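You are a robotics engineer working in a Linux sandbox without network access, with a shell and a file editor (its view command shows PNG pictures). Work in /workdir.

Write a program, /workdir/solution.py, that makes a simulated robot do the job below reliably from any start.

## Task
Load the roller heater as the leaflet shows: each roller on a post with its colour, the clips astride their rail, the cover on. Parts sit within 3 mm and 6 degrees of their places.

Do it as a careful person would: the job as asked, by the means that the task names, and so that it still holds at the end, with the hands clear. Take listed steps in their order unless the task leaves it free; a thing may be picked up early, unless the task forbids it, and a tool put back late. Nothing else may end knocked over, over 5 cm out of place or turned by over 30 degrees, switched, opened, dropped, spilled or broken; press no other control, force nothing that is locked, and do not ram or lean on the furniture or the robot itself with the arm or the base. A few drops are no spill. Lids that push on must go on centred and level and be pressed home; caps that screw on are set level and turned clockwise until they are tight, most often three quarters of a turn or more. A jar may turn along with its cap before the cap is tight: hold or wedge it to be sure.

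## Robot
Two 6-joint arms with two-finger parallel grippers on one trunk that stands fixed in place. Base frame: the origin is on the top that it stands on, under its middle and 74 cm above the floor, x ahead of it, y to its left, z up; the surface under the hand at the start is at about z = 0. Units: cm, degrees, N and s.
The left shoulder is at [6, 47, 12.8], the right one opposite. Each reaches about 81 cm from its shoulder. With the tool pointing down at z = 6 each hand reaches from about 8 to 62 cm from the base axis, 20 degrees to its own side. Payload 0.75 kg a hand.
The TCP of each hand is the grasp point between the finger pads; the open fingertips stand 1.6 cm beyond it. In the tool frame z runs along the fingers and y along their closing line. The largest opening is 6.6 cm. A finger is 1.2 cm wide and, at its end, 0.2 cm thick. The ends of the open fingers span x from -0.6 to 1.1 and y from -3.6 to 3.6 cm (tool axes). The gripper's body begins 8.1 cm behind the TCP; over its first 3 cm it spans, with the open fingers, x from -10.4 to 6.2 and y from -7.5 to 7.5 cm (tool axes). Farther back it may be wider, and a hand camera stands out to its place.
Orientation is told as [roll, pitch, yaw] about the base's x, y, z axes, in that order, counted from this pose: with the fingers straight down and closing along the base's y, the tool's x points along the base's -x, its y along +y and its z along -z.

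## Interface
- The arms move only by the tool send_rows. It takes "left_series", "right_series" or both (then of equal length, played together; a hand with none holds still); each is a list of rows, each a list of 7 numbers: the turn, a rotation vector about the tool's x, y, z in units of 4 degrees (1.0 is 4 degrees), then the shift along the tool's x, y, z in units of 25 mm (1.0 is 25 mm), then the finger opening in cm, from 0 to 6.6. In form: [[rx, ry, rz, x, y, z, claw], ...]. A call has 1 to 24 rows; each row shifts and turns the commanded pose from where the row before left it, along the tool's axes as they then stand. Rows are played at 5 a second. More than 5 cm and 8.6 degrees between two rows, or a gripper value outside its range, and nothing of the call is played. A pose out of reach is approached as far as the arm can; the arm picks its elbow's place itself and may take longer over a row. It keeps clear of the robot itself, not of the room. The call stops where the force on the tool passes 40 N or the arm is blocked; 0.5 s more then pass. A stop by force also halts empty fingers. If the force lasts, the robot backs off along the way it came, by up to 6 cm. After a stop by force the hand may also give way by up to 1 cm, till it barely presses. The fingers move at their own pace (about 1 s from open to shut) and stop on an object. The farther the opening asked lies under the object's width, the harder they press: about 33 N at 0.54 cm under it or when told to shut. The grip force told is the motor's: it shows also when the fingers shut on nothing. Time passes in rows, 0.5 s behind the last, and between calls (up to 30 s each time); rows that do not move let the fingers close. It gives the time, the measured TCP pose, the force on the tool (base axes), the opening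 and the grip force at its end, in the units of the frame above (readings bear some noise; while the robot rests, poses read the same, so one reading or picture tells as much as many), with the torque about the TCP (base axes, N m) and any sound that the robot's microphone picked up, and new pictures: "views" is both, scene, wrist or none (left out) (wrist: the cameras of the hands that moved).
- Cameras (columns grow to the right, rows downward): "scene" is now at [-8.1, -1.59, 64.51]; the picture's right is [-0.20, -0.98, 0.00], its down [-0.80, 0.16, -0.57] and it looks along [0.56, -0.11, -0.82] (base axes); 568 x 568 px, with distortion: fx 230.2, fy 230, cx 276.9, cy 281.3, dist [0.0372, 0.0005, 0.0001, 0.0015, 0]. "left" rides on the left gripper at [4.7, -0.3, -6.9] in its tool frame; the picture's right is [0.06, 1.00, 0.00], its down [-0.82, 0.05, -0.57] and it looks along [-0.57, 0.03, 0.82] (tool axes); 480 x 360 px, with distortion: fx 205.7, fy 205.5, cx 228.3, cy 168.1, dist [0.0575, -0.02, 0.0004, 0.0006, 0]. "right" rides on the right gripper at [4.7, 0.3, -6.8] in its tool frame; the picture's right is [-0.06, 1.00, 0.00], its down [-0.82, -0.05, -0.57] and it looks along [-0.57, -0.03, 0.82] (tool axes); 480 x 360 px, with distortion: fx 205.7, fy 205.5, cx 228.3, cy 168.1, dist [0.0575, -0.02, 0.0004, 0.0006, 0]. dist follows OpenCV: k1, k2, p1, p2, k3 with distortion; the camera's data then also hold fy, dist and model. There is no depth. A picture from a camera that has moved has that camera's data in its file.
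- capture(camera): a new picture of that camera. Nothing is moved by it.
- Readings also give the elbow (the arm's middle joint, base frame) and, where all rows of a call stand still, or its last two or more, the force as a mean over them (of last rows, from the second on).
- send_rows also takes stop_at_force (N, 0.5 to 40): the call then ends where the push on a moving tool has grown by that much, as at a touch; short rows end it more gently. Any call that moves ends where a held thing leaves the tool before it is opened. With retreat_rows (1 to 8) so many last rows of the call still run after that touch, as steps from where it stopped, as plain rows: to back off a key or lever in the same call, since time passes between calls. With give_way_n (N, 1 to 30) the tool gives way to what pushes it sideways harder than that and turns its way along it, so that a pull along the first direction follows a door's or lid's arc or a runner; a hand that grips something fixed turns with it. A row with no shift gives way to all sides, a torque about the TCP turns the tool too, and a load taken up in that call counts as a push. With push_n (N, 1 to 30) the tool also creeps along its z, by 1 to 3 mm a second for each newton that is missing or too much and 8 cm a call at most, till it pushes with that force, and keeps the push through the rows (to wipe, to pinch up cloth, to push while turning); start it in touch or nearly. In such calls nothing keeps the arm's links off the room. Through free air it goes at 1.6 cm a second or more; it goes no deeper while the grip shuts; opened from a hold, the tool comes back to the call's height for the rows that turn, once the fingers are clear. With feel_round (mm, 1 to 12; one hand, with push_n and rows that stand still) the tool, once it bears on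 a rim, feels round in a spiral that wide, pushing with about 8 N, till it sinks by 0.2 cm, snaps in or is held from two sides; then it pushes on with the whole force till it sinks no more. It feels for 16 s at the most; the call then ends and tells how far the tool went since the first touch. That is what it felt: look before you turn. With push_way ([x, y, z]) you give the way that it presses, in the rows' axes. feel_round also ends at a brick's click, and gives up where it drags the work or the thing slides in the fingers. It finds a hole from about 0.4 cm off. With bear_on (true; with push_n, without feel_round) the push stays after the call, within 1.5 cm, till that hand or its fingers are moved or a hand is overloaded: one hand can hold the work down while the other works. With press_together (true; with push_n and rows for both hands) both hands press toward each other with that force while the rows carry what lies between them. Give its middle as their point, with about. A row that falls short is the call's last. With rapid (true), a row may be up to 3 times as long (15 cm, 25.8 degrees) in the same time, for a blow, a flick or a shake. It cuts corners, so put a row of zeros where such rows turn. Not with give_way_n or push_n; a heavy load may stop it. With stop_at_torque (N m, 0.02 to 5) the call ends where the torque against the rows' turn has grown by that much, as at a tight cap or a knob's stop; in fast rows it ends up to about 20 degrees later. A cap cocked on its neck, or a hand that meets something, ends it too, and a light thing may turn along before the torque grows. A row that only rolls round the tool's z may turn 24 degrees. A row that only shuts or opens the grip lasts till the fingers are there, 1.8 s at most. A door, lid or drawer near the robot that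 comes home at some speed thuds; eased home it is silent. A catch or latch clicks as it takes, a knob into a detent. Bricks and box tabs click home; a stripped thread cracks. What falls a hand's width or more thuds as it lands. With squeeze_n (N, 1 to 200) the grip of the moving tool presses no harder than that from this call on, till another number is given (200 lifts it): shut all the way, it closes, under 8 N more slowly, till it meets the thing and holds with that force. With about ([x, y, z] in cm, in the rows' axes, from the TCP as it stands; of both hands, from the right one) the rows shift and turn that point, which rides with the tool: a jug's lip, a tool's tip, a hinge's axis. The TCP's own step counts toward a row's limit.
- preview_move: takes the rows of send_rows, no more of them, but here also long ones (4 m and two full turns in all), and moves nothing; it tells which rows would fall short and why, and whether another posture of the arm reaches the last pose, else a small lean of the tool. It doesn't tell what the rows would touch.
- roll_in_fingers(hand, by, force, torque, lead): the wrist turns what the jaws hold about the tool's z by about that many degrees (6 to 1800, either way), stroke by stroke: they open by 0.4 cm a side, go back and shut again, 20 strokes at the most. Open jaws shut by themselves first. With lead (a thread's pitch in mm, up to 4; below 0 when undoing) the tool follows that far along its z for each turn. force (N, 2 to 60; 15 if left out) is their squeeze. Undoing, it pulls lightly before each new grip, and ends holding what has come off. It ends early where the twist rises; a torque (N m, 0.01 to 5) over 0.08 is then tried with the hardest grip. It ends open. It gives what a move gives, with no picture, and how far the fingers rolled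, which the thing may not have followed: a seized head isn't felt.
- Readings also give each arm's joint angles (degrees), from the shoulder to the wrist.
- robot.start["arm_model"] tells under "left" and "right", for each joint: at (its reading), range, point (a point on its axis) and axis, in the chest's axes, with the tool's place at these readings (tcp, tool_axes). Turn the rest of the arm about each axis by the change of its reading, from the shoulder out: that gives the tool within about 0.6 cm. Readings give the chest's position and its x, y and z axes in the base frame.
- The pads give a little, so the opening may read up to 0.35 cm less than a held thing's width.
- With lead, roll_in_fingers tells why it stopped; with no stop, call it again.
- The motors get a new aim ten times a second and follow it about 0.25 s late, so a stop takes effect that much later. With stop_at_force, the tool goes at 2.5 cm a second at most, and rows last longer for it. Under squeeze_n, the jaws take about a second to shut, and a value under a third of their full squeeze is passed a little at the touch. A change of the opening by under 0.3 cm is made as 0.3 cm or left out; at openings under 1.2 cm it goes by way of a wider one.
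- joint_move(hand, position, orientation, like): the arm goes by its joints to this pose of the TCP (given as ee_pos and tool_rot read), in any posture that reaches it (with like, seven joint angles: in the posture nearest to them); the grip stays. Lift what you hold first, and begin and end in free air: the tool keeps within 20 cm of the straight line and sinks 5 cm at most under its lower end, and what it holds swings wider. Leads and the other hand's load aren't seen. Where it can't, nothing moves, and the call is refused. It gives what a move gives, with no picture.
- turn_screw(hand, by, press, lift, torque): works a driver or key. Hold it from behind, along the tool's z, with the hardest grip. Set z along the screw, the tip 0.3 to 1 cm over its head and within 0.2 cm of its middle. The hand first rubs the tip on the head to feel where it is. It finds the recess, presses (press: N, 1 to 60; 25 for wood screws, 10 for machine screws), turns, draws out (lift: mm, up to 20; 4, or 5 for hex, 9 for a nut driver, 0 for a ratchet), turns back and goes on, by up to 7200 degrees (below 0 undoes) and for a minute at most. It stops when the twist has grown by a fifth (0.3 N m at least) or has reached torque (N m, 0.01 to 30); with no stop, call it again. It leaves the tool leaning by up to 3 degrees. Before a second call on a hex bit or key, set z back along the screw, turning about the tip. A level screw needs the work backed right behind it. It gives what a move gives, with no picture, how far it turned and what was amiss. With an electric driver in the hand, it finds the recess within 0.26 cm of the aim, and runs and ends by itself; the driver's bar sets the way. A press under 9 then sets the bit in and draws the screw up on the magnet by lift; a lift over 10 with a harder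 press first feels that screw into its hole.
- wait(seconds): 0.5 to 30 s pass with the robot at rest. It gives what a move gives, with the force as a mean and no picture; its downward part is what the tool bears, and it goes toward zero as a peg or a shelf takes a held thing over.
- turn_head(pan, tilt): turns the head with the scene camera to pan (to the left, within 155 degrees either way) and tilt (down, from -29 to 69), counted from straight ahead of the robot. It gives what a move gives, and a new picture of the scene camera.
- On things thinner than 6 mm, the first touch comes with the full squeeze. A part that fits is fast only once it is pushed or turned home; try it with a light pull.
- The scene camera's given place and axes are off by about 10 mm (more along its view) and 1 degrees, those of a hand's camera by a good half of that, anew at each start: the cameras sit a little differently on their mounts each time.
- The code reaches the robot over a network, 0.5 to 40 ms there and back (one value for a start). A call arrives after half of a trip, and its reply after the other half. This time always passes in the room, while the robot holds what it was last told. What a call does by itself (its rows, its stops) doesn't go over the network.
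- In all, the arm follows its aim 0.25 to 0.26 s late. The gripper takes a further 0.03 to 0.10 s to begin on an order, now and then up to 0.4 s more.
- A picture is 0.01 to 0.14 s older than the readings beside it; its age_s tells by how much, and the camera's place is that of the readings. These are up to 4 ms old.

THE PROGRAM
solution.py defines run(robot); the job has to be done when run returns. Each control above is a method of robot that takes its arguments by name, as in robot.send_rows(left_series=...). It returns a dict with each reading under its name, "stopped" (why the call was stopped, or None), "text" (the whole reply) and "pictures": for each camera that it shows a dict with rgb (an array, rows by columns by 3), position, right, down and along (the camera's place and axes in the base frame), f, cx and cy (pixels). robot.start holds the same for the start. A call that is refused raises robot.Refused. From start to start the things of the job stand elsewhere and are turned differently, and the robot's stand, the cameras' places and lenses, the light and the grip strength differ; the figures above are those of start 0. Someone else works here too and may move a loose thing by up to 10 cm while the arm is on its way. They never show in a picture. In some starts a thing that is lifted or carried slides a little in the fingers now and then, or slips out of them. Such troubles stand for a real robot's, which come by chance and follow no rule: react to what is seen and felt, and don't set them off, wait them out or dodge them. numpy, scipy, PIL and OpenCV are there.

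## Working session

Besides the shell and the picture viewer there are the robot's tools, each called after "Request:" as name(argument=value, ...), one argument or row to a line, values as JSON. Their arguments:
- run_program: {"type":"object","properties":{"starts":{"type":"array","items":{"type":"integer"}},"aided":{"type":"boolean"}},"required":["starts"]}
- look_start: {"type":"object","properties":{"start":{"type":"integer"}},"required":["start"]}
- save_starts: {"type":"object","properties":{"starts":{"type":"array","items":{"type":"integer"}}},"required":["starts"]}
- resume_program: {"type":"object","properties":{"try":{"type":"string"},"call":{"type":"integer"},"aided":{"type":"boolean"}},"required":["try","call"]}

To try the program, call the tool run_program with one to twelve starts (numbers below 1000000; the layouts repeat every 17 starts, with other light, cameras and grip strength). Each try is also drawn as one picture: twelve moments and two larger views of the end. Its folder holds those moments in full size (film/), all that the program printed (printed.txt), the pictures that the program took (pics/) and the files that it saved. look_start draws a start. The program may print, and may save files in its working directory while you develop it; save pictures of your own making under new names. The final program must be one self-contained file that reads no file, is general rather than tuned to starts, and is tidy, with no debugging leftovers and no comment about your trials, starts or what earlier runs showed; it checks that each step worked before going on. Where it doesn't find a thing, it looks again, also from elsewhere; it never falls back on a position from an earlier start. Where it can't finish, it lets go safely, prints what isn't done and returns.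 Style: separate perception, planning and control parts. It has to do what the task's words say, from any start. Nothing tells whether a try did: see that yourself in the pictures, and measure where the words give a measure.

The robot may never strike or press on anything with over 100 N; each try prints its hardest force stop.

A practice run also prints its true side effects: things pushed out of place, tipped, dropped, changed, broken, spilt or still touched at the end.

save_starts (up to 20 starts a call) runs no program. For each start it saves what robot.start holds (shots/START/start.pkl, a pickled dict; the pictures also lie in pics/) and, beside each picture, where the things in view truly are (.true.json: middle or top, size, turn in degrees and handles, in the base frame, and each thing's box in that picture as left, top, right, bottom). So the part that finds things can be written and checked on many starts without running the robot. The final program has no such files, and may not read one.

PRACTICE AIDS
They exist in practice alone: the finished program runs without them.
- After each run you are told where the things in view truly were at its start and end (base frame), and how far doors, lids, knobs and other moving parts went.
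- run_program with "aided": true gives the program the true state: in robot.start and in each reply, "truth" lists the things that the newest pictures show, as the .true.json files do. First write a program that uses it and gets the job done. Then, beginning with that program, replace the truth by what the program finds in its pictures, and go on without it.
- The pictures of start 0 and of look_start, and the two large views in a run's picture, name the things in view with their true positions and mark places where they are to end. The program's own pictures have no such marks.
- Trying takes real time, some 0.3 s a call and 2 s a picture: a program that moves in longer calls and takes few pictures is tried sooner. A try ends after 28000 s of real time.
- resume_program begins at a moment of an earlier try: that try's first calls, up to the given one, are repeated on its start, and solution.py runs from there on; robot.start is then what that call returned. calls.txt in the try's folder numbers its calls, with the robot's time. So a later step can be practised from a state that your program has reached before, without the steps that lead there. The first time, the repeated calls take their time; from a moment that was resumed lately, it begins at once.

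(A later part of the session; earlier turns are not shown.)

```bash
cd /workdir && cat dev/build.sh && wc -l src/*.py solution.py && cat src/10_geometry.py src/20_shape.py
```

```text
#!/bin/bash
cd /workdir; cat src/*.py > solution.py; [ "$1" = final ] || cat dev/trace.py >> solution.py; python3 -c "exec(open('solution.py').read())" && wc -l solution.py
   164 src/10_geometry.py
    99 src/20_shape.py
   218 src/30_things.py
   186 src/40_view.py
    57 src/45_search.py
   237 src/50_find.py
    71 src/55_calib.py
   138 src/60_table.py
   304 src/70_plan.py
   248 src/80_arm.py
   502 src/90_job.py
  2338 solution.py
  4562 total
"""Load a hot-roller heater: rollers on their posts, clips on the rail, cover on.

The file has four parts:
  geometry    poses, the arm's kinematics and the shapes of the things
  perception  finding things in pictures and fitting their edges; calibration
  planning    choosing a hand, a grasp and, where no hand reaches both ends, a stopover
  control     moving the arms, picking, seating, checking, and the job itself
Lengths are in cm and angles in degrees. A pose is a 4 x 4 matrix.
"""
import copy
import functools
import itertools
from collections import Counter, namedtuple

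import cv2
import numpy as np
from scipy.optimize import least_squares
from scipy.spatial.transform import Rotation

# =============================================================================
# Geometry
# =============================================================================

X, Y, Z = np.eye(3)
HANDS = ("left", "right")
SIDE = {"left": 1, "right": -1}
TOOL_DOWN = np.diag([-1.0, 1.0, -1.0])


def unit(v):
    return v / np.maximum(np.linalg.norm(v, axis=-1, keepdims=True), 1e-9)


def wrap(angle, period=360):
    return (angle + period / 2) % period - period / 2


def turn(axis, angle):
    """The rotation about axis 0, 1 or 2."""
    c, s = np.cos(np.radians(angle)), np.sin(np.radians(angle))
    i, j = (axis + 1) % 3, (axis + 2) % 3
    R = np.eye(3)
    R[i, i], R[i, j], R[j, i], R[j, j] = c, -s, s, c
    return R


def pose(R=np.eye(3), p=(0, 0, 0)):
    T = np.eye(4)
    T[:3, :3], T[:3, 3] = R, p
    return T


def upright(x, y, z=0.0, yaw=0.0):
    return pose(turn(2, yaw), (x, y, z))


def inverse(T):
    return pose(T[:3, :3].T, -T[:3, :3].T @ T[:3, 3])


def apply(T, points):
    return np.asarray(points, float) @ T[:3, :3].T + T[:3, 3]


def shifted(T, by):
    """One pose, or a stack of them, moved without turning."""
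    return T + pose(p=by) - np.eye(4)


def turned_about(T, R, pivot):
    return pose(R, pivot - R @ pivot) @ T


def yaw_of(T):
    return np.degrees(np.arctan2(T[1, 0], T[0, 0]))


def tilt_of(T):
    return np.degrees(np.arccos(np.clip(T[2, 2], -1, 1)))


def on_table(T):
    return upright(*T[:2, 3], 0, yaw_of(T))


def apart(A, B):
    """The distance between two poses, seen from above."""
    return np.linalg.norm(A[:2, 3] - B[:2, 3])


def from_twist(x):
    """A pose from a rotation vector (radians) and a shift."""
    return pose(Rotation.from_rotvec(x[:3]).as_matrix(), x[3:])


def to_twist(T):
    return np.r_[Rotation.from_matrix(T[:3, :3]).as_rotvec(), T[:3, 3]]


def differ(A, B, distance, angle):
    change = to_twist(inverse(A) @ B)
    return np.linalg.norm(change[3:]) > distance or np.linalg.norm(change[:3]) > np.radians(angle)


def adjoint(T):
    """Carries a small twist from the frame T into the frame that T is given in."""
    R = T[:3, :3]
    return np.block([[R, np.zeros((3, 3))], [np.cross(T[:3, 3], R.T).T, R]])


def spread(turns, shifts):
    """The covariance of a twist with these deviations about and along the axes."""
    return np.diag(np.r_[np.radians(turns) * np.ones(3), np.multiply(shifts, np.ones(3))] ** 2)


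# ---- The arm ----------------------------------------------------------------

UPPER_ARM, FOREARM, WRIST_TO_TCP = np.array([6.0, 0.0, 30.0]), 30.0, 19.97
FLANGE = turn(1, 90)


def shoulder(hand):
    return np.array([6.0, 47.0 * SIDE[hand], 12.8])


def forward_kinematics(hand, q):
    upper = turn(2, q[0]) @ turn(1, q[1])
    fore = upper @ turn(1, q[2] - 90)
    R = fore @ turn(0, q[3]) @ turn(1, q[4]) @ turn(0, q[5]) @ FLANGE
    return pose(R, shoulder(hand) + upper @ UPPER_ARM + fore[:, 0] * FOREARM + R[:, 2] * WRIST_TO_TCP)


def inverse_kinematics(hand, T):
    """The joint angles for one tool pose or for a stack of them; out of reach the arm is straight."""
    wrist = T[..., :3, 3] - T[..., :3, 2] * WRIST_TO_TCP - shoulder(hand)
    x, y, z = np.moveaxis(wrist, -1, 0)
    upper, crook = np.linalg.norm(UPPER_ARM), np.arctan2(UPPER_ARM[0], UPPER_ARM[2])
    bend = np.arccos(np.clip((x * x + y * y + z * z - upper ** 2 - FOREARM ** 2) / (2 * upper * FOREARM), -1, 1))
    rise = np.arctan2(z, np.hypot(x, y)) + np.arctan2(FOREARM * np.sin(bend), upper + FOREARM * np.cos(bend))
    a1, dip = np.arctan2(y, x), bend - rise
    ahead = np.stack([np.cos(a1) * np.cos(dip), np.sin(a1) * np.cos(dip), -np.sin(dip)], -1)
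    across = np.stack([-np.sin(a1), np.cos(a1), 0 * a1], -1)
    M = np.stack([ahead, across, np.cross(ahead, across)], -2) @ T[..., :3, :3] @ FLANGE.T
    return np.degrees(np.stack([a1, np.pi / 2 - crook - rise, bend + crook,
                                np.arctan2(M[..., 1, 0], -M[..., 2, 0]),
                                np.arccos(np.clip(M[..., 0, 0], -1, 1)),
                                np.arctan2(M[..., 0, 1], M[..., 0, 2])], -1))


def tool_pose(position, yaw=0.0, pitch=0.0):
    """Fingers down, turned by yaw, then pitched so that they point away from the camera's side."""
    return pose(turn(2, yaw) @ turn(1, -pitch) @ TOOL_DOWN, position)


def read_tool_pose(reply, hand):
    R = Rotation.from_euler("xyz", reply[hand + "_tool_rot"], degrees=True).as_matrix()
    return pose(R @ TOOL_DOWN, reply[hand + "_ee_pos"])


def read_camera_pose(picture):
    u, _, vt = np.linalg.svd(np.array([picture["right"], picture["down"], picture["along"]]).T)
    return pose(u @ vt, picture["position"])


# ---- Shapes -----------------------------------------------------------------

STUFFS = ("nothing", "purple", "pink", "green", "yellow", "maroon", "dark", "white", "metal", "clear")
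NOTHING, PURPLE, PINK, GREEN, YELLOW, MAROON, DARK, WHITE, METAL, CLEAR = range(len(STUFFS))
ANYTHING = tuple(range(len(STUFFS)))


class Shape:
    """Solids, which may hide each other, and points on their edges, to be matched to a picture.

    An edge point shows on the outline if the outline's normal lies between its two face
    normals. Rounding is the radius that the edge is rounded with; slack is how far it may
    lie off its place, for edges of loose parts.
    """

    def __init__(self):
        self.boxes, self.cylinders, self.edges = [], [], []

    def edge(self, points, along, face_a, face_b, stuff, rounding=0.0, beyond=ANYTHING, side=0, slack=0.0):
        n = len(points)
        vectors = [np.broadcast_to(np.asarray(v, float), (n, 3)) for v in (points, along, face_a, face_b)]
        allowed = np.isin(ANYTHING, beyond) & (np.array(ANYTHING) != stuff)
        self.edges.append((*vectors, np.full(n, stuff), np.full(n, rounding), np.tile(allowed, (n, 1)),
                           np.full(n, side), np.full(n, slack)))

    def line(self, a, b, count, *faces_and_stuff, **more):
        a, b = np.array(a, float), np.array(b, float)
        self.edge(a + (np.arange(count)[:, None] + 0.5) / count * (b - a), unit(b - a), *faces_and_stuff, **more)

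    def circle(self, centre, radius, count, face, stuff, **more):
        angle = np.arange(count) * 2 * np.pi / count
        out = np.stack([np.cos(angle), np.sin(angle), 0 * angle], 1)
        self.edge(centre + out * radius, np.cross(Z, out), out, face, stuff, **more)

    def flanks(self, x, y, z0, z1, radius, count, stuff, **more):
        for side in (-1, 1):
            self.line((x, y, z0), (x, y, z1), count, 0 * Z, 0 * Z, stuff, rounding=radius, side=side, **more)

    def cylinder(self, x, y, z0, z1, radius, stuff):
        self.cylinders.append((x, y, z0, z1, radius, stuff))

    def box(self, centre, half, stuff, spacing=None, rounding=0.0, R=np.eye(3), **more):
        centre, half = np.array(centre, float), np.array(half, float)
        self.boxes.append((centre, half, R, stuff))
        for i, sign_a, sign_b in itertools.product(range(3), (-1, 1), (-1, 1)) if spacing else ():
            j, k = (i + 1) % 3, (i + 2) % 3
            a, b = sign_a * R[:, j], sign_b * R[:, k]
            round_by = 0.0 if min(a[2], b[2]) < -0.99 else rounding
            middle = centre + a * (half[j] - round_by) + b * (half[k] - round_by)
            reach = R[:, i] * (half[i] - rounding)
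            self.line(middle - reach, middle + reach, int(np.ceil(2 * half[i] / spacing)), a, b, stuff,
                      rounding=round_by, **more)

    def finish(self):
        (self.points, self.along, self.face_a, self.face_b, self.stuff, self.rounding, self.allowed,
         self.side, self.slack) = (np.concatenate(column) for column in zip(*self.edges))
        self.edges_only = not self.boxes and not self.cylinders
        self.boxes = [np.array(column) for column in zip(*self.boxes)]
        self.cylinders = np.array(self.cylinders).reshape(-1, 6).T
        opaque = self.points[self.stuff != CLEAR]
        self.middle = (opaque.min(0) + opaque.max(0)) / 2
        self.radius = 1.15 * np.linalg.norm(opaque - self.middle, axis=1).max()
        return self

    def outline(self, eye):
        """The edge points as seen from eye, their outward normals, and which may be on the outline."""
        normal = unit(np.cross(self.along, self.points - eye))
        outward = np.sign((normal * (self.face_a + self.face_b)).sum(1))
        normal *= np.where(self.side, self.side, outward)[:, None]
        shows = ((normal * self.face_a).sum(1) > -0.02) & ((normal * self.face_b).sum(1) > -0.02)
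        return self.points + normal * self.rounding[:, None], normal, shows

    def cast(self, eye, through):
        """How far each ray from eye through a point goes, and the stuff that it meets."""
        rays = unit(through - eye)
        enter, leave = [np.full((len(rays), 1), 1e6)], [np.full((len(rays), 1), 2e6)]
        stuffs = [[NOTHING]]
        with np.errstate(all="ignore"):
            if self.boxes:
                centre, half, R, stuff = self.boxes
                origin = np.einsum("bi,bij->bj", eye - centre, R)
                slope = 1 / (rays @ R.transpose(1, 0, 2).reshape(3, -1)).reshape(len(rays), len(R), 3)
                middle, span = -origin * slope, half * np.abs(slope)
                enter.append((middle - span).max(2))
                leave.append((middle + span).min(2))
                stuffs.append(stuff)
            x, y, z0, z1, radius, stuff = self.cylinders
            origin = np.stack([eye[0] - x, eye[1] - y])
            a, b = (rays[:, :2] ** 2).sum(1, keepdims=True), rays[:, :2] @ origin
            root = np.sqrt(b * b - a * ((origin ** 2).sum(0) - radius ** 2))
            low, high = (z0 - eye[2]) / rays[:, 2:], (z1 - eye[2]) / rays[:, 2:]
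            enter.append(np.maximum((-b - root) / a, np.minimum(low, high)))
            leave.append(np.minimum((-b + root) / a, np.maximum(low, high)))
            stuffs.append(stuff.astype(int))
            enter, leave = np.hstack(enter), np.hstack(leave)
            enter = np.where((enter < leave) & (enter > 0), enter, np.inf)
        return enter.min(1), np.concatenate(stuffs)[enter.argmin(1)]
```

```bash
cd /workdir && cat src/30_things.py src/40_view.py
```

```text
# ---- The things of the job --------------------------------------------------
# Each has its origin in the middle of its foot. The heater's x points to the clip rail,
# a clip's x runs across its rail, and the cover's x runs along its handle.

RIM_TOP, DECK_TOP, RAIL_TOP, POST_TOP = 4.3, 5.0, 7.2, 9.6
RAIL_X, ROLLER_HEIGHT, CLIP_SHOULDER, COVER_TOP = 10.4, 6.2, 2.24, 8.2
POST_RADIUS = {PURPLE: 1.0, PINK: 0.72, GREEN: 0.47}


def roller_shape(colour, radius):
    shape, low, high, top = Shape(), 0.53, ROLLER_HEIGHT - 0.55, ROLLER_HEIGHT
    shape.cylinder(0, 0, 0, low, 0.97 * radius, WHITE)
    shape.cylinder(0, 0, low, high, 0.98 * radius, colour)
    shape.cylinder(0, 0, high, top, radius, WHITE)
    shape.cylinder(0, 0, top, top + 0.01, 0.484 * radius, colour)
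    shape.circle(top * Z, 0.484 * radius, 32, 0 * Z, colour)
    shape.circle(top * Z, radius, 28, Z, WHITE, beyond=[NOTHING])
    shape.circle(high * Z, radius, 40, 0 * Z, WHITE, beyond=[colour])
    shape.circle(low * Z, 0.98 * radius, 40, 0 * Z, colour)
    shape.flanks(0, 0, low + 0.2, high - 0.3, 0.98 * radius, 16, colour)
    return shape.finish()


def clip_shape():
    shape = Shape()

    def slab(a, b, half_thick, half_long, y=0.0):
        a, b = np.array([a[0], y, a[1]]), np.array([b[0], y, b[1]])
        along = unit(b - a)
        shape.box((a + b) / 2, (np.linalg.norm(b - a) / 2 + 0.12, half_long, half_thick), YELLOW, spacing=0.24,
                  R=np.c_[along, Y, np.cross(along, Y)])

    slab((-0.49, 2.53), (0.49, 2.53), 0.16, 1.2)
    for s in (-1, 1):
        slab((s * 0.49, 2.53), (s * 1.06, 1.71), 0.16, 1.2)
        slab((s * 1.06, 1.71), (s * 1.06, 0.89), 0.16, 1.2)
        slab((s * 0.45, 2.63), (s * 0.8, 3.72), 0.125, 0.79)
        for y in np.linspace(-0.99, 0.99, 4):
            slab((s * 1.06, 0.89), (s * 0.57, 0.19), 0.16, 0.21, y)
    return shape.finish()


def cover_shape():
    shape = Shape()
    shape.box((0, 0, COVER_TOP + 1.0), (3.52, 0.78, 1.0), MAROON, spacing=0.21, rounding=0.21)
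    half, wall, top = np.array([13.22, 7.2, 0]), 0.14, 8.07 * Z
    for out in (X, Y, -X, -Y):
        along = np.cross(Z, out)
        middle, reach = out * half, along * (half - 0.5)
        shape.box(middle + (top - wall * out) / 2, np.abs(along * half + (top + wall * out) / 2), CLEAR)
        for offset, faces in ((top, (out, Z)), (0, (out, -Z)), (-wall * out, (-out, -Z))):
            shape.line(middle + offset - reach, middle + offset + reach, int(np.abs(reach).sum() / 0.25), *faces, CLEAR)
    return shape.finish()


Grasp = namedtuple("Grasp", "tool pinch width makeshift")
ALL_ROUND = range(-175, 180, 10)


def grasps(width, depth, height, yaw=0, pitches=(0, 8, 16, 24)):
    """Tool poses in a part's frame that pinch it at that height, that far from the TCP along the fingers.

    Grasps from all round are makeshift: they serve only to put the part down somewhere else.
    """
    pinch, tools = np.array([0.28, 0, depth]), [tool_pose((0, 0, 0), yaw, pitch) for pitch in pitches]
    return [Grasp(shifted(tool, height * Z - apply(tool, pinch)), pinch, width, pitches is ALL_ROUND) for tool in tools]


def lengthwise_grasps(length, pitches):
    """Makeshift grasps on the top and the foot of a part that lies too near to something for any other."""
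    return [Grasp(pose(turn(0, roll), length / 2 * Z) @ grasp.tool, grasp.pinch, length - 0.15, True)
            for roll in (-90, 90) for grasp in grasps(length, 1.25, 0, 0, pitches)]


def is_lengthwise(grasp):
    return abs(grasp.tool[2, 1]) > 0.9


class Kind:
    """A sort of part.

    blocks      its bulk, as (half x, half y, radius, top) of rounded prisms
    entry       the height over its seat at which it meets its post, rail or deck
    rests       the ways that it can lie on the table, other than upright
    resistance  the force that it may take to get past the entry
    press       the force that presses it home, beyond what it takes to slide
    proud       the height over its seat beyond which it is set right
    lean        the tilt on its seat beyond which it is set right
    easy        the hand's tilt at its seat that costs 1 in a plan
    shows_at    about the height of its coloured middle, however it has fallen
    turns       the turns about its axis that leave it as it is
    """

    def __init__(self, name, stuff, shape, blocks, grasps, entry, rests=(),
                 resistance=7, press=6, proud=0.23, lean=3.5, easy=35):
        self.name, self.stuff, self.shape, self.blocks = name, stuff, shape, np.array(blocks, float)
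        self.grasps, self.entry, self.resistance, self.press = grasps, entry, resistance, press
        self.proud, self.lean, self.easy = proud, lean, easy
        self.round, self.shows_at = not self.blocks[:, :2].any(), 1.3 if rests else shape.middle[2]
        self.turns = np.array([upright(0, 0, 0, angle) for angle in range(0, 360, 10 if self.round else 180)])
        lying = [pose(R, -R @ shape.middle) for R in rests]
        self.rests = [shifted(T, -self.span(T)[0] * Z) for T in lying]

    def corners(self, place):
        """Points that mark out the part's bulk."""
        ring = np.array([turn(2, angle)[:, 0] for angle in range(0, 360, 30)])
        bulk = [np.sign(ring.round(3)) * [half_x, half_y, 0] + radius * ring + z * Z
                for (half_x, half_y, radius, top), low in zip(self.blocks, (0, self.blocks[0, 3])) for z in (low, top)]
        return apply(place, np.concatenate(bulk))

    def span(self, place):
        """The heights of the part's lowest and highest points."""
        heights = self.corners(place)[:, 2]
        return heights.min(), heights.max()


def roller_kind(name, colour, radius):
    width, height = 2 * radius - 0.17, ROLLER_HEIGHT - 2.1
    return Kind(name, colour, roller_shape(colour, radius), [(0, 0, radius, ROLLER_HEIGHT)],
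                grasps(width, 1.7, height) + grasps(width, 1.15, height, 0, ALL_ROUND)
                + lengthwise_grasps(ROLLER_HEIGHT, [0]), POST_TOP - DECK_TOP, rests=[turn(1, 90)])


ROLLERS = LARGE, MEDIUM, SMALL = (roller_kind("large purple roller", PURPLE, 1.85),
                                  roller_kind("medium pink roller", PINK, 1.415),
                                  roller_kind("small green roller", GREEN, 1.125))
CLIP = Kind("clip", YELLOW, clip_shape(), [(1.22, 1.2, 0, 2.4), (0.95, 0.8, 0, 3.85)],
            grasps(1.65, 0.42, 3.8, 90) + grasps(2.3, 1.2, 2.25, 0, ALL_ROUND) + grasps(2.3, 1.4, 1.45, 90, ALL_ROUND)
            + lengthwise_grasps(3.85, range(-90, 90, 10)), RAIL_TOP - DECK_TOP, rests=[turn(0, 90), turn(1, 98)],
            resistance=26, press=9, proud=0.13, lean=4.5, easy=18)
COVER = Kind("cover", MAROON, cover_shape(), [(13.3, 7.3, 0, COVER_TOP), (3.5, 0.8, 0, COVER_TOP + 2)],
             grasps(1.45, 1.1, COVER_TOP + 1.1), DECK_TOP - RIM_TOP, lean=1.2)
KINDS = (*ROLLERS, CLIP, COVER)  # in the leaflet's order

# What goes where, in the heater's frame.
SLOTS = ([(LARGE, upright(-10.2 + 5.0 * k, 3.5, DECK_TOP)) for k in range(4)]
         + [(MEDIUM, upright(-10.6 + 3.8 * k, -3.8, DECK_TOP)) for k in range(3)]
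         + [(SMALL, upright(0.5 + 3.1 * k, -3.8, DECK_TOP)) for k in range(3)]
         + [(CLIP, upright(RAIL_X, -4.5 + 3.0 * k, DECK_TOP)) for k in range(4)]
         + [(COVER, upright(0, 0, RIM_TOP))])


@functools.lru_cache(maxsize=4)
def heater_shape(loaded=frozenset()):
    shape = Shape()
    shape.box((0, 0, RIM_TOP / 2), (13.5, 7.5, RIM_TOP / 2), WHITE)
    shape.box((0, 0, (RIM_TOP + DECK_TOP) / 2), (12.9, 6.9, (DECK_TOP - RIM_TOP) / 2), DARK, spacing=0.45,
              rounding=0.26, beyond=[NOTHING, WHITE])
    shape.box((RAIL_X, 0, (DECK_TOP + RAIL_TOP) / 2), (0.26, 6.1, (RAIL_TOP - DECK_TOP) / 2 - 0.02), WHITE,
              spacing=0.45, rounding=0.05, beyond=[DARK])
    for k in range(-2, 3):
        shape.box((RAIL_X, 3.02 * k, DECK_TOP + 0.4), (0.79, 0.145, 0.4), WHITE, spacing=0.2, rounding=0.05,
                  beyond=[DARK])
    for slot, (kind, seat) in enumerate(SLOTS):
        x, y, z = seat[:3, 3]
        if kind.round and slot in loaded:
            for _, _, low, high, radius, stuff in kind.shape.cylinders.T:
                shape.cylinder(x, y, z + low, z + high, radius + 0.1 * (low < ROLLER_HEIGHT), stuff)
            shape.circle((x, y, z + ROLLER_HEIGHT), -radius, 12, 0 * Z, WHITE, slack=0.2)  # the rim's inner edge
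        elif kind.round:
            ring, post = kind.blocks[0, 2] + 0.16, POST_RADIUS[kind.stuff]
            shape.cylinder(x, y, z, z + 0.02, ring, kind.stuff)
            shape.cylinder(x, y, z, POST_TOP, post + 0.03, METAL)
            shape.circle(seat[:3, 3] + 0.02 * Z, ring, 28, 0 * Z, kind.stuff, beyond=[DARK])
            shape.flanks(x, y, z + 2.5, POST_TOP - 0.7, post, 4, METAL, beyond=[DARK])
        elif kind is CLIP and slot in loaded:
            for half_x, half_y, _, top in kind.blocks:
                shape.box((x, y, z + top / 2), (half_x + 0.1, half_y + 0.1, top / 2), YELLOW)
    return shape.finish()


# ---- The hand ---------------------------------------------------------------

FULLY_OPEN = 6.6
TIP_NEAR, TIP_FAR = np.array([0.81, 0.03, 1.78]), np.array([-0.18, 0.0, 1.69])
OUTER_EDGE, INNER_EDGE = np.array([0.188, 0.483, -1.0]), np.array([-0.369, 0.103, -1.0])


def on_finger(points, side, opening):
    return (np.asarray(points) + opening / 2 * Y) * [1, side, 1]


def finger_shape(opening):
    """The edges of both fingers that the hand's camera sees."""
    shape = Shape()
    for side in (-1, 1):
        near, far, outer, inner = on_finger([TIP_NEAR, TIP_FAR, TIP_NEAR + 3 * OUTER_EDGE,
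                                             TIP_FAR + 3.7 * INNER_EDGE], side, opening)
        shape.line(near, outer, 20, X + Z, X + Z, DARK)
        shape.line(near, far, 7, -side * Y, -side * Y, DARK)
        shape.line(far, inner, 24, -side * Y - X, -side * Y - X, DARK)
    return shape.finish()


def finger_outline(side, opening):
    """A polygon round all that one finger may hide from the hand's camera."""
    knee, root = TIP_NEAR + 3.9 * OUTER_EDGE, TIP_FAR + 10.5 * INNER_EDGE
    return on_finger([root, TIP_FAR, TIP_NEAR, knee, knee + [0.3, 14, 0], root + 14 * Y], side, opening)


# Points a little outside the hand's body, for clearance checks: the fingers' rail, the camera, a bracket, the wrist.
HAND_BODY = np.array([*itertools.product(np.linspace(-2.6, 2.6, 4), np.linspace(-7.8, 7.8, 10), [-6.7]),
                      *((x, y, z) for x, z in ((4.0, -7.0), (5.6, -6.3), (6.8, -7.6)) for y in (-1.2, 1.2)),
                      *((x, y, z) for x, z in ((-6, -10), (-10.9, -8.7), (-12.5, -11.2)) for y in (-2.6, 0, 2.6)),
                      *itertools.product((-4, 4), (-3.5, 3.5), (-12, -17, -22))])


@functools.lru_cache(maxsize=None)
def hand_points(opening):
    """Points on the fingers and round the hand's body."""
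    points, opening = list(HAND_BODY), min(opening, FULLY_OPEN)
    for back, side in itertools.product((0, 0.6, 1.2, 1.8, 2.4, 3, 3.6, 4.4, 5.2, 6, 7.5), (-1, 1)):
        xs = np.linspace(max(TIP_FAR[0] - 0.4 * back, -2.6), min(TIP_NEAR[0] + 0.05 * back * (back + 1), 2.7), 3)
        ys = (back * INNER_EDGE[1], min(0.12 + 0.44 * back, 2.7))
        points += [on_finger((x, y, 1.75 - back), side, opening) for x in xs for y in ys]
    return np.array(points)


# =============================================================================
# Perception
# =============================================================================

# Hue range and the saturation over which a colour fades in.
HUES = {PURPLE: (258, 314, 0.15, 0.4), PINK: (318, 368, 0.1, 0.3), GREEN: (135, 205, 0.15, 0.4),
        YELLOW: (28, 64, 0.42, 0.9), MAROON: (294, 366, 0.12, 0.35)}
TINTS = {PURPLE: (0.25, -0.8, 0.55), PINK: (0.65, -0.75, 0.1), GREEN: (-0.8, 0.45, 0.35)}  # away from grey


def ramp(value, low, high):
    return np.clip((value - low) / (high - low), 0, 1)


def likeness(rgb, stuff):
    """How much each pixel of a two-dimensional array looks like that stuff."""
    if stuff == CLEAR:
        return (rgb[..., 2] - rgb[..., 1]) / 25
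    if stuff not in HUES:
        return np.log(rgb.mean(-1) + 10) * (-2 if stuff == DARK else 2)
    hue, saturation, value = np.moveaxis(cv2.cvtColor(rgb, cv2.COLOR_RGB2HSV), -1, 0)
    first, last, pale, full = HUES[stuff]
    inside = (last - first) / 2 - np.abs(wrap(hue - (first + last) / 2))
    colourful = ramp(saturation * value, 4, 12) * ramp(saturation, 0.08, 0.2)
    if stuff == YELLOW:  # wood is as yellow only where it is paler
        saturation = saturation + 0.016 * (hue - 32)
    like = ramp(inside, -3, 5) * ramp(saturation, pale, full) * colourful
    return like - np.log(rgb[..., 1] / 150 + 0.1) if stuff == MAROON else like


class View:
    """An undistorted picture, the camera's pose, and how far that pose may be off."""

    def __init__(self, picture, camera, doubt):
        height, width = picture["rgb"].shape[:2]
        self.focal = np.array([picture["f"], picture.get("fy", picture["f"])], float)
        self.centre = np.array([picture["cx"], picture["cy"]], float)
        K = np.array([[self.focal[0], 0, self.centre[0]], [0, self.focal[1], self.centre[1]], [0, 0, 1]])
        u, v = cv2.initUndistortRectifyMap(K, np.array(picture.get("dist", [0.0] * 5), float), None, K,
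                                           (width, height), cv2.CV_32FC1)
        self.rgb = cv2.remap(picture["rgb"].astype(np.float32), u, v, cv2.INTER_CUBIC,
                             borderMode=cv2.BORDER_REPLICATE).clip(0, 255)
        self.blind = ((u < 1) | (v < 1) | (u > width - 2) | (v > height - 2)).astype(np.float32)
        self.camera, self.doubt, self.maps = camera, doubt, {}

    @property
    def eye(self):
        return self.camera[:3, 3]

    def project(self, points):
        seen = apply(inverse(self.camera), points)
        return seen[..., :2] / np.maximum(seen[..., 2:], 0.05) * self.focal + self.centre

    def unproject(self, pixels, height):
        """Where the rays through these pixels meet a level plane."""
        flat = (np.asarray(pixels, float) - self.centre) / self.focal
        rays = np.concatenate([flat, np.ones_like(flat[..., :1])], -1) @ self.camera[:3, :3].T
        return self.eye + rays * (height - self.eye[2]) / np.minimum(rays[..., 2:], -1e-3)

    def sample(self, image, pixels, outside=0.0):
        pixels = np.clip(pixels, -1e4, 1e4).astype(np.float32)
        return cv2.remap(image, pixels[..., 0], pixels[..., 1], cv2.INTER_LINEAR,
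                         borderMode=cv2.BORDER_CONSTANT, borderValue=outside)

    def hidden(self, pixels):
        return self.sample(self.blind, pixels, outside=1.0) > 0.01

    def map_of(self, stuff):
        if stuff not in self.maps:
            self.maps[stuff] = likeness(cv2.GaussianBlur(self.rgb, (0, 0), 0.7), stuff)
        return self.maps[stuff]

    def mask(self, outline, margin=3, convex=False):
        """Leave out what lies within this outline of points, or within their hull."""
        pixels = np.clip(self.project(outline), -3000, 3000).round().astype(np.int32)
        pixels = cv2.convexHull(pixels) if convex else pixels
        cv2.fillPoly(self.blind, [pixels], 1.0)
        cv2.polylines(self.blind, [pixels], True, 1.0, 2 * margin)

    def without(self, stuff, things):
        """A copy that leaves out where these things, given as (shape, pose), look like that stuff."""
        alike = [other for other in HUES if HUES[other][0] < HUES[stuff][1] and HUES[stuff][0] < HUES[other][1]]
        height, width = self.blind.shape
        through = self.unproject(np.stack(np.meshgrid(np.arange(1, width, 3), np.arange(1, height, 3)), -1), 0.0)
        shows = np.zeros(through.shape[:2], np.float32)
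        for shape, place in things:
            seen = shape.cast(apply(inverse(place), self.eye), apply(inverse(place), through.reshape(-1, 3)))[1]
            shows[np.isin(seen, alike).reshape(shows.shape)] = 1
        view = copy.copy(self)
        view.blind = np.maximum(self.blind, cv2.resize(cv2.dilate(shows, np.ones((3, 3))), (width, height)))
        return view

    def unveil(self, points):
        """Stretch the contrast so that these points, seen through the milky cover, span dark to white."""
        pixels = self.project(points)[None]
        colours = self.sample(self.rgb, pixels)[~self.hidden(pixels)]
        if len(colours) > 20:
            dark, white = np.percentile(colours, (5, 92), axis=0).astype(np.float32)
            self.rgb, self.maps = (55 + 160 * (self.rgb - dark) / np.maximum(white - dark, 30)).clip(0, 255), {}


class Fit:
    """A shape matched to the edges in a view, from a guessed pose and that guess's covariance."""

    PIXEL_NOISE = 0.8

    def __init__(self, view, shape, guess, doubt, reaches=(10, 6, 4, 2.5), others=()):
        self.view, self.shape, self.pose, self.others = view, shape, guess, others
        carry = adjoint(inverse(guess) @ view.camera)
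        prior = np.linalg.inv(doubt + carry @ view.doubt @ carry.T)
        for reach in reaches:
            self.find_edges(reach)
            for _ in range(4):
                miss, slope = self.misses()
                weight = 1 / (1 + (4 * miss / reach) ** 2) / self.PIXEL_NOISE ** 2
                self.information = slope.T @ (slope * weight[:, None])
                pull = slope.T @ (weight * miss) + prior @ to_twist(inverse(guess) @ self.pose)
                self.pose = self.pose @ from_twist(-np.linalg.solve(self.information + prior, pull))
        self.covariance = np.linalg.inv(self.information + prior)
        self.support = int((np.abs(self.misses()[0]) < 1.0).sum())
        self.share = self.support / max(self.expected, 1)

    def good(self, support, share):
        return self.support >= support and self.share >= share

    def visible_edges(self):
        """The edge points that should show, with their pixels and their outward directions there."""
        view, shape = self.view, self.shape
        eye = apply(inverse(self.pose), view.eye)
        points, normals, shows = shape.outline(eye)
        pixels = view.project(apply(self.pose, points))
        index = np.flatnonzero(shows & ~view.hidden(pixels[None])[0])
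        points, normals, pixels = points[index], normals[index], pixels[index]
        distance = np.linalg.norm(points - eye, axis=1)
        step = normals * (2.0 * distance / view.focal[0])[:, None]
        inner, outer = shape.cast(eye, points - step)[1], shape.cast(eye, points + step)[1]
        keep = ((inner == shape.stuff[index]) | shape.edges_only) & shape.allowed[index, outer]
        for other, place in self.others:
            into = inverse(place) @ self.pose
            for probe in (points - step, points + step):
                depth, stuff = other.cast(apply(into, eye), apply(into, probe))
                keep &= (depth > distance) & (stuff != shape.stuff[index])
        along = unit(view.project(apply(self.pose, points + 0.01 * shape.along[index])) - pixels)
        out = along[:, ::-1] * [1, -1]
        out *= np.sign(((view.project(apply(self.pose, points + 0.01 * normals)) - pixels) * out).sum(1))[:, None]
        return index[keep], pixels[keep], out[keep]

    def find_edges(self, reach):
        """Search across each visible edge for the step where its stuff ends."""
        index, pixels, out = self.visible_edges()
        self.expected, self.index, self.found, self.out = len(index), index, pixels, out
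        if not len(index):
            return
        steps = np.arange(-reach - 2.5, reach + 2.51, 0.5)
        lines = pixels[:, None] + steps[:, None] * out[:, None]
        along = (out[:, ::-1] * [1, -1])[:, None]
        profile = sum(self.view.sample(self.view.rgb, lines + k * along) for k in (-1, 0, 1)) / 3
        profile = cv2.GaussianBlur(profile, (9, 1), 1.4)
        cue = np.zeros(profile.shape[:2], np.float32)
        stuffs = self.shape.stuff[index]
        for stuff in np.unique(stuffs):
            cue[stuffs == stuff] = likeness(profile[stuffs == stuff], stuff)
        jump = np.linalg.norm(profile[:, 2:-4] - profile[:, 4:-2], axis=2)
        drop = ramp(cue[:, :-6] - cue[:, 6:], 0.03, 0.4)
        hidden = self.view.hidden(lines)
        drop[hidden[:, :-6] | hidden[:, 6:]] = 0
        before, here, after = jump[:, :-2], jump[:, 1:-1], jump[:, 2:]
        steps = steps[4:-4]
        strength = np.where((here >= before) & (here >= after), here * drop[:, 1:-1], 0)
        best = np.arange(len(index)), (np.sqrt(strength) * np.exp(-0.5 * (steps / reach) ** 2)).argmax(1)
        offset = steps[best[1]] + 0.25 * (before - after)[best] / np.minimum((before - 2 * here + after)[best], -1e-6)
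        keep = strength[best] > np.where(stuffs == CLEAR, 1.2, 2.5)
        self.index, self.found, self.out = index[keep], (pixels + offset[:, None] * out)[keep], out[keep]

    def misses(self):
        """By how many pixels each edge is missed, and how that changes with a twist of the shape."""
        T = inverse(self.view.camera) @ self.pose
        points = self.shape.outline(inverse(T)[:3, 3])[0][self.index]
        seen = apply(T, points)
        flat, scaled = seen[:, :2] / seen[:, 2:], self.out * self.view.focal
        miss = ((flat * self.view.focal + self.view.centre - self.found) * self.out).sum(1)
        pull = np.c_[scaled, -(scaled * flat).sum(1)] / seen[:, 2:] @ T[:3, :3]
        leeway = np.hypot(1, self.shape.slack[self.index] * self.view.focal[0] / seen[:, 2])
        return miss / leeway, np.c_[np.cross(points, pull), pull] / leeway[:, None]
```

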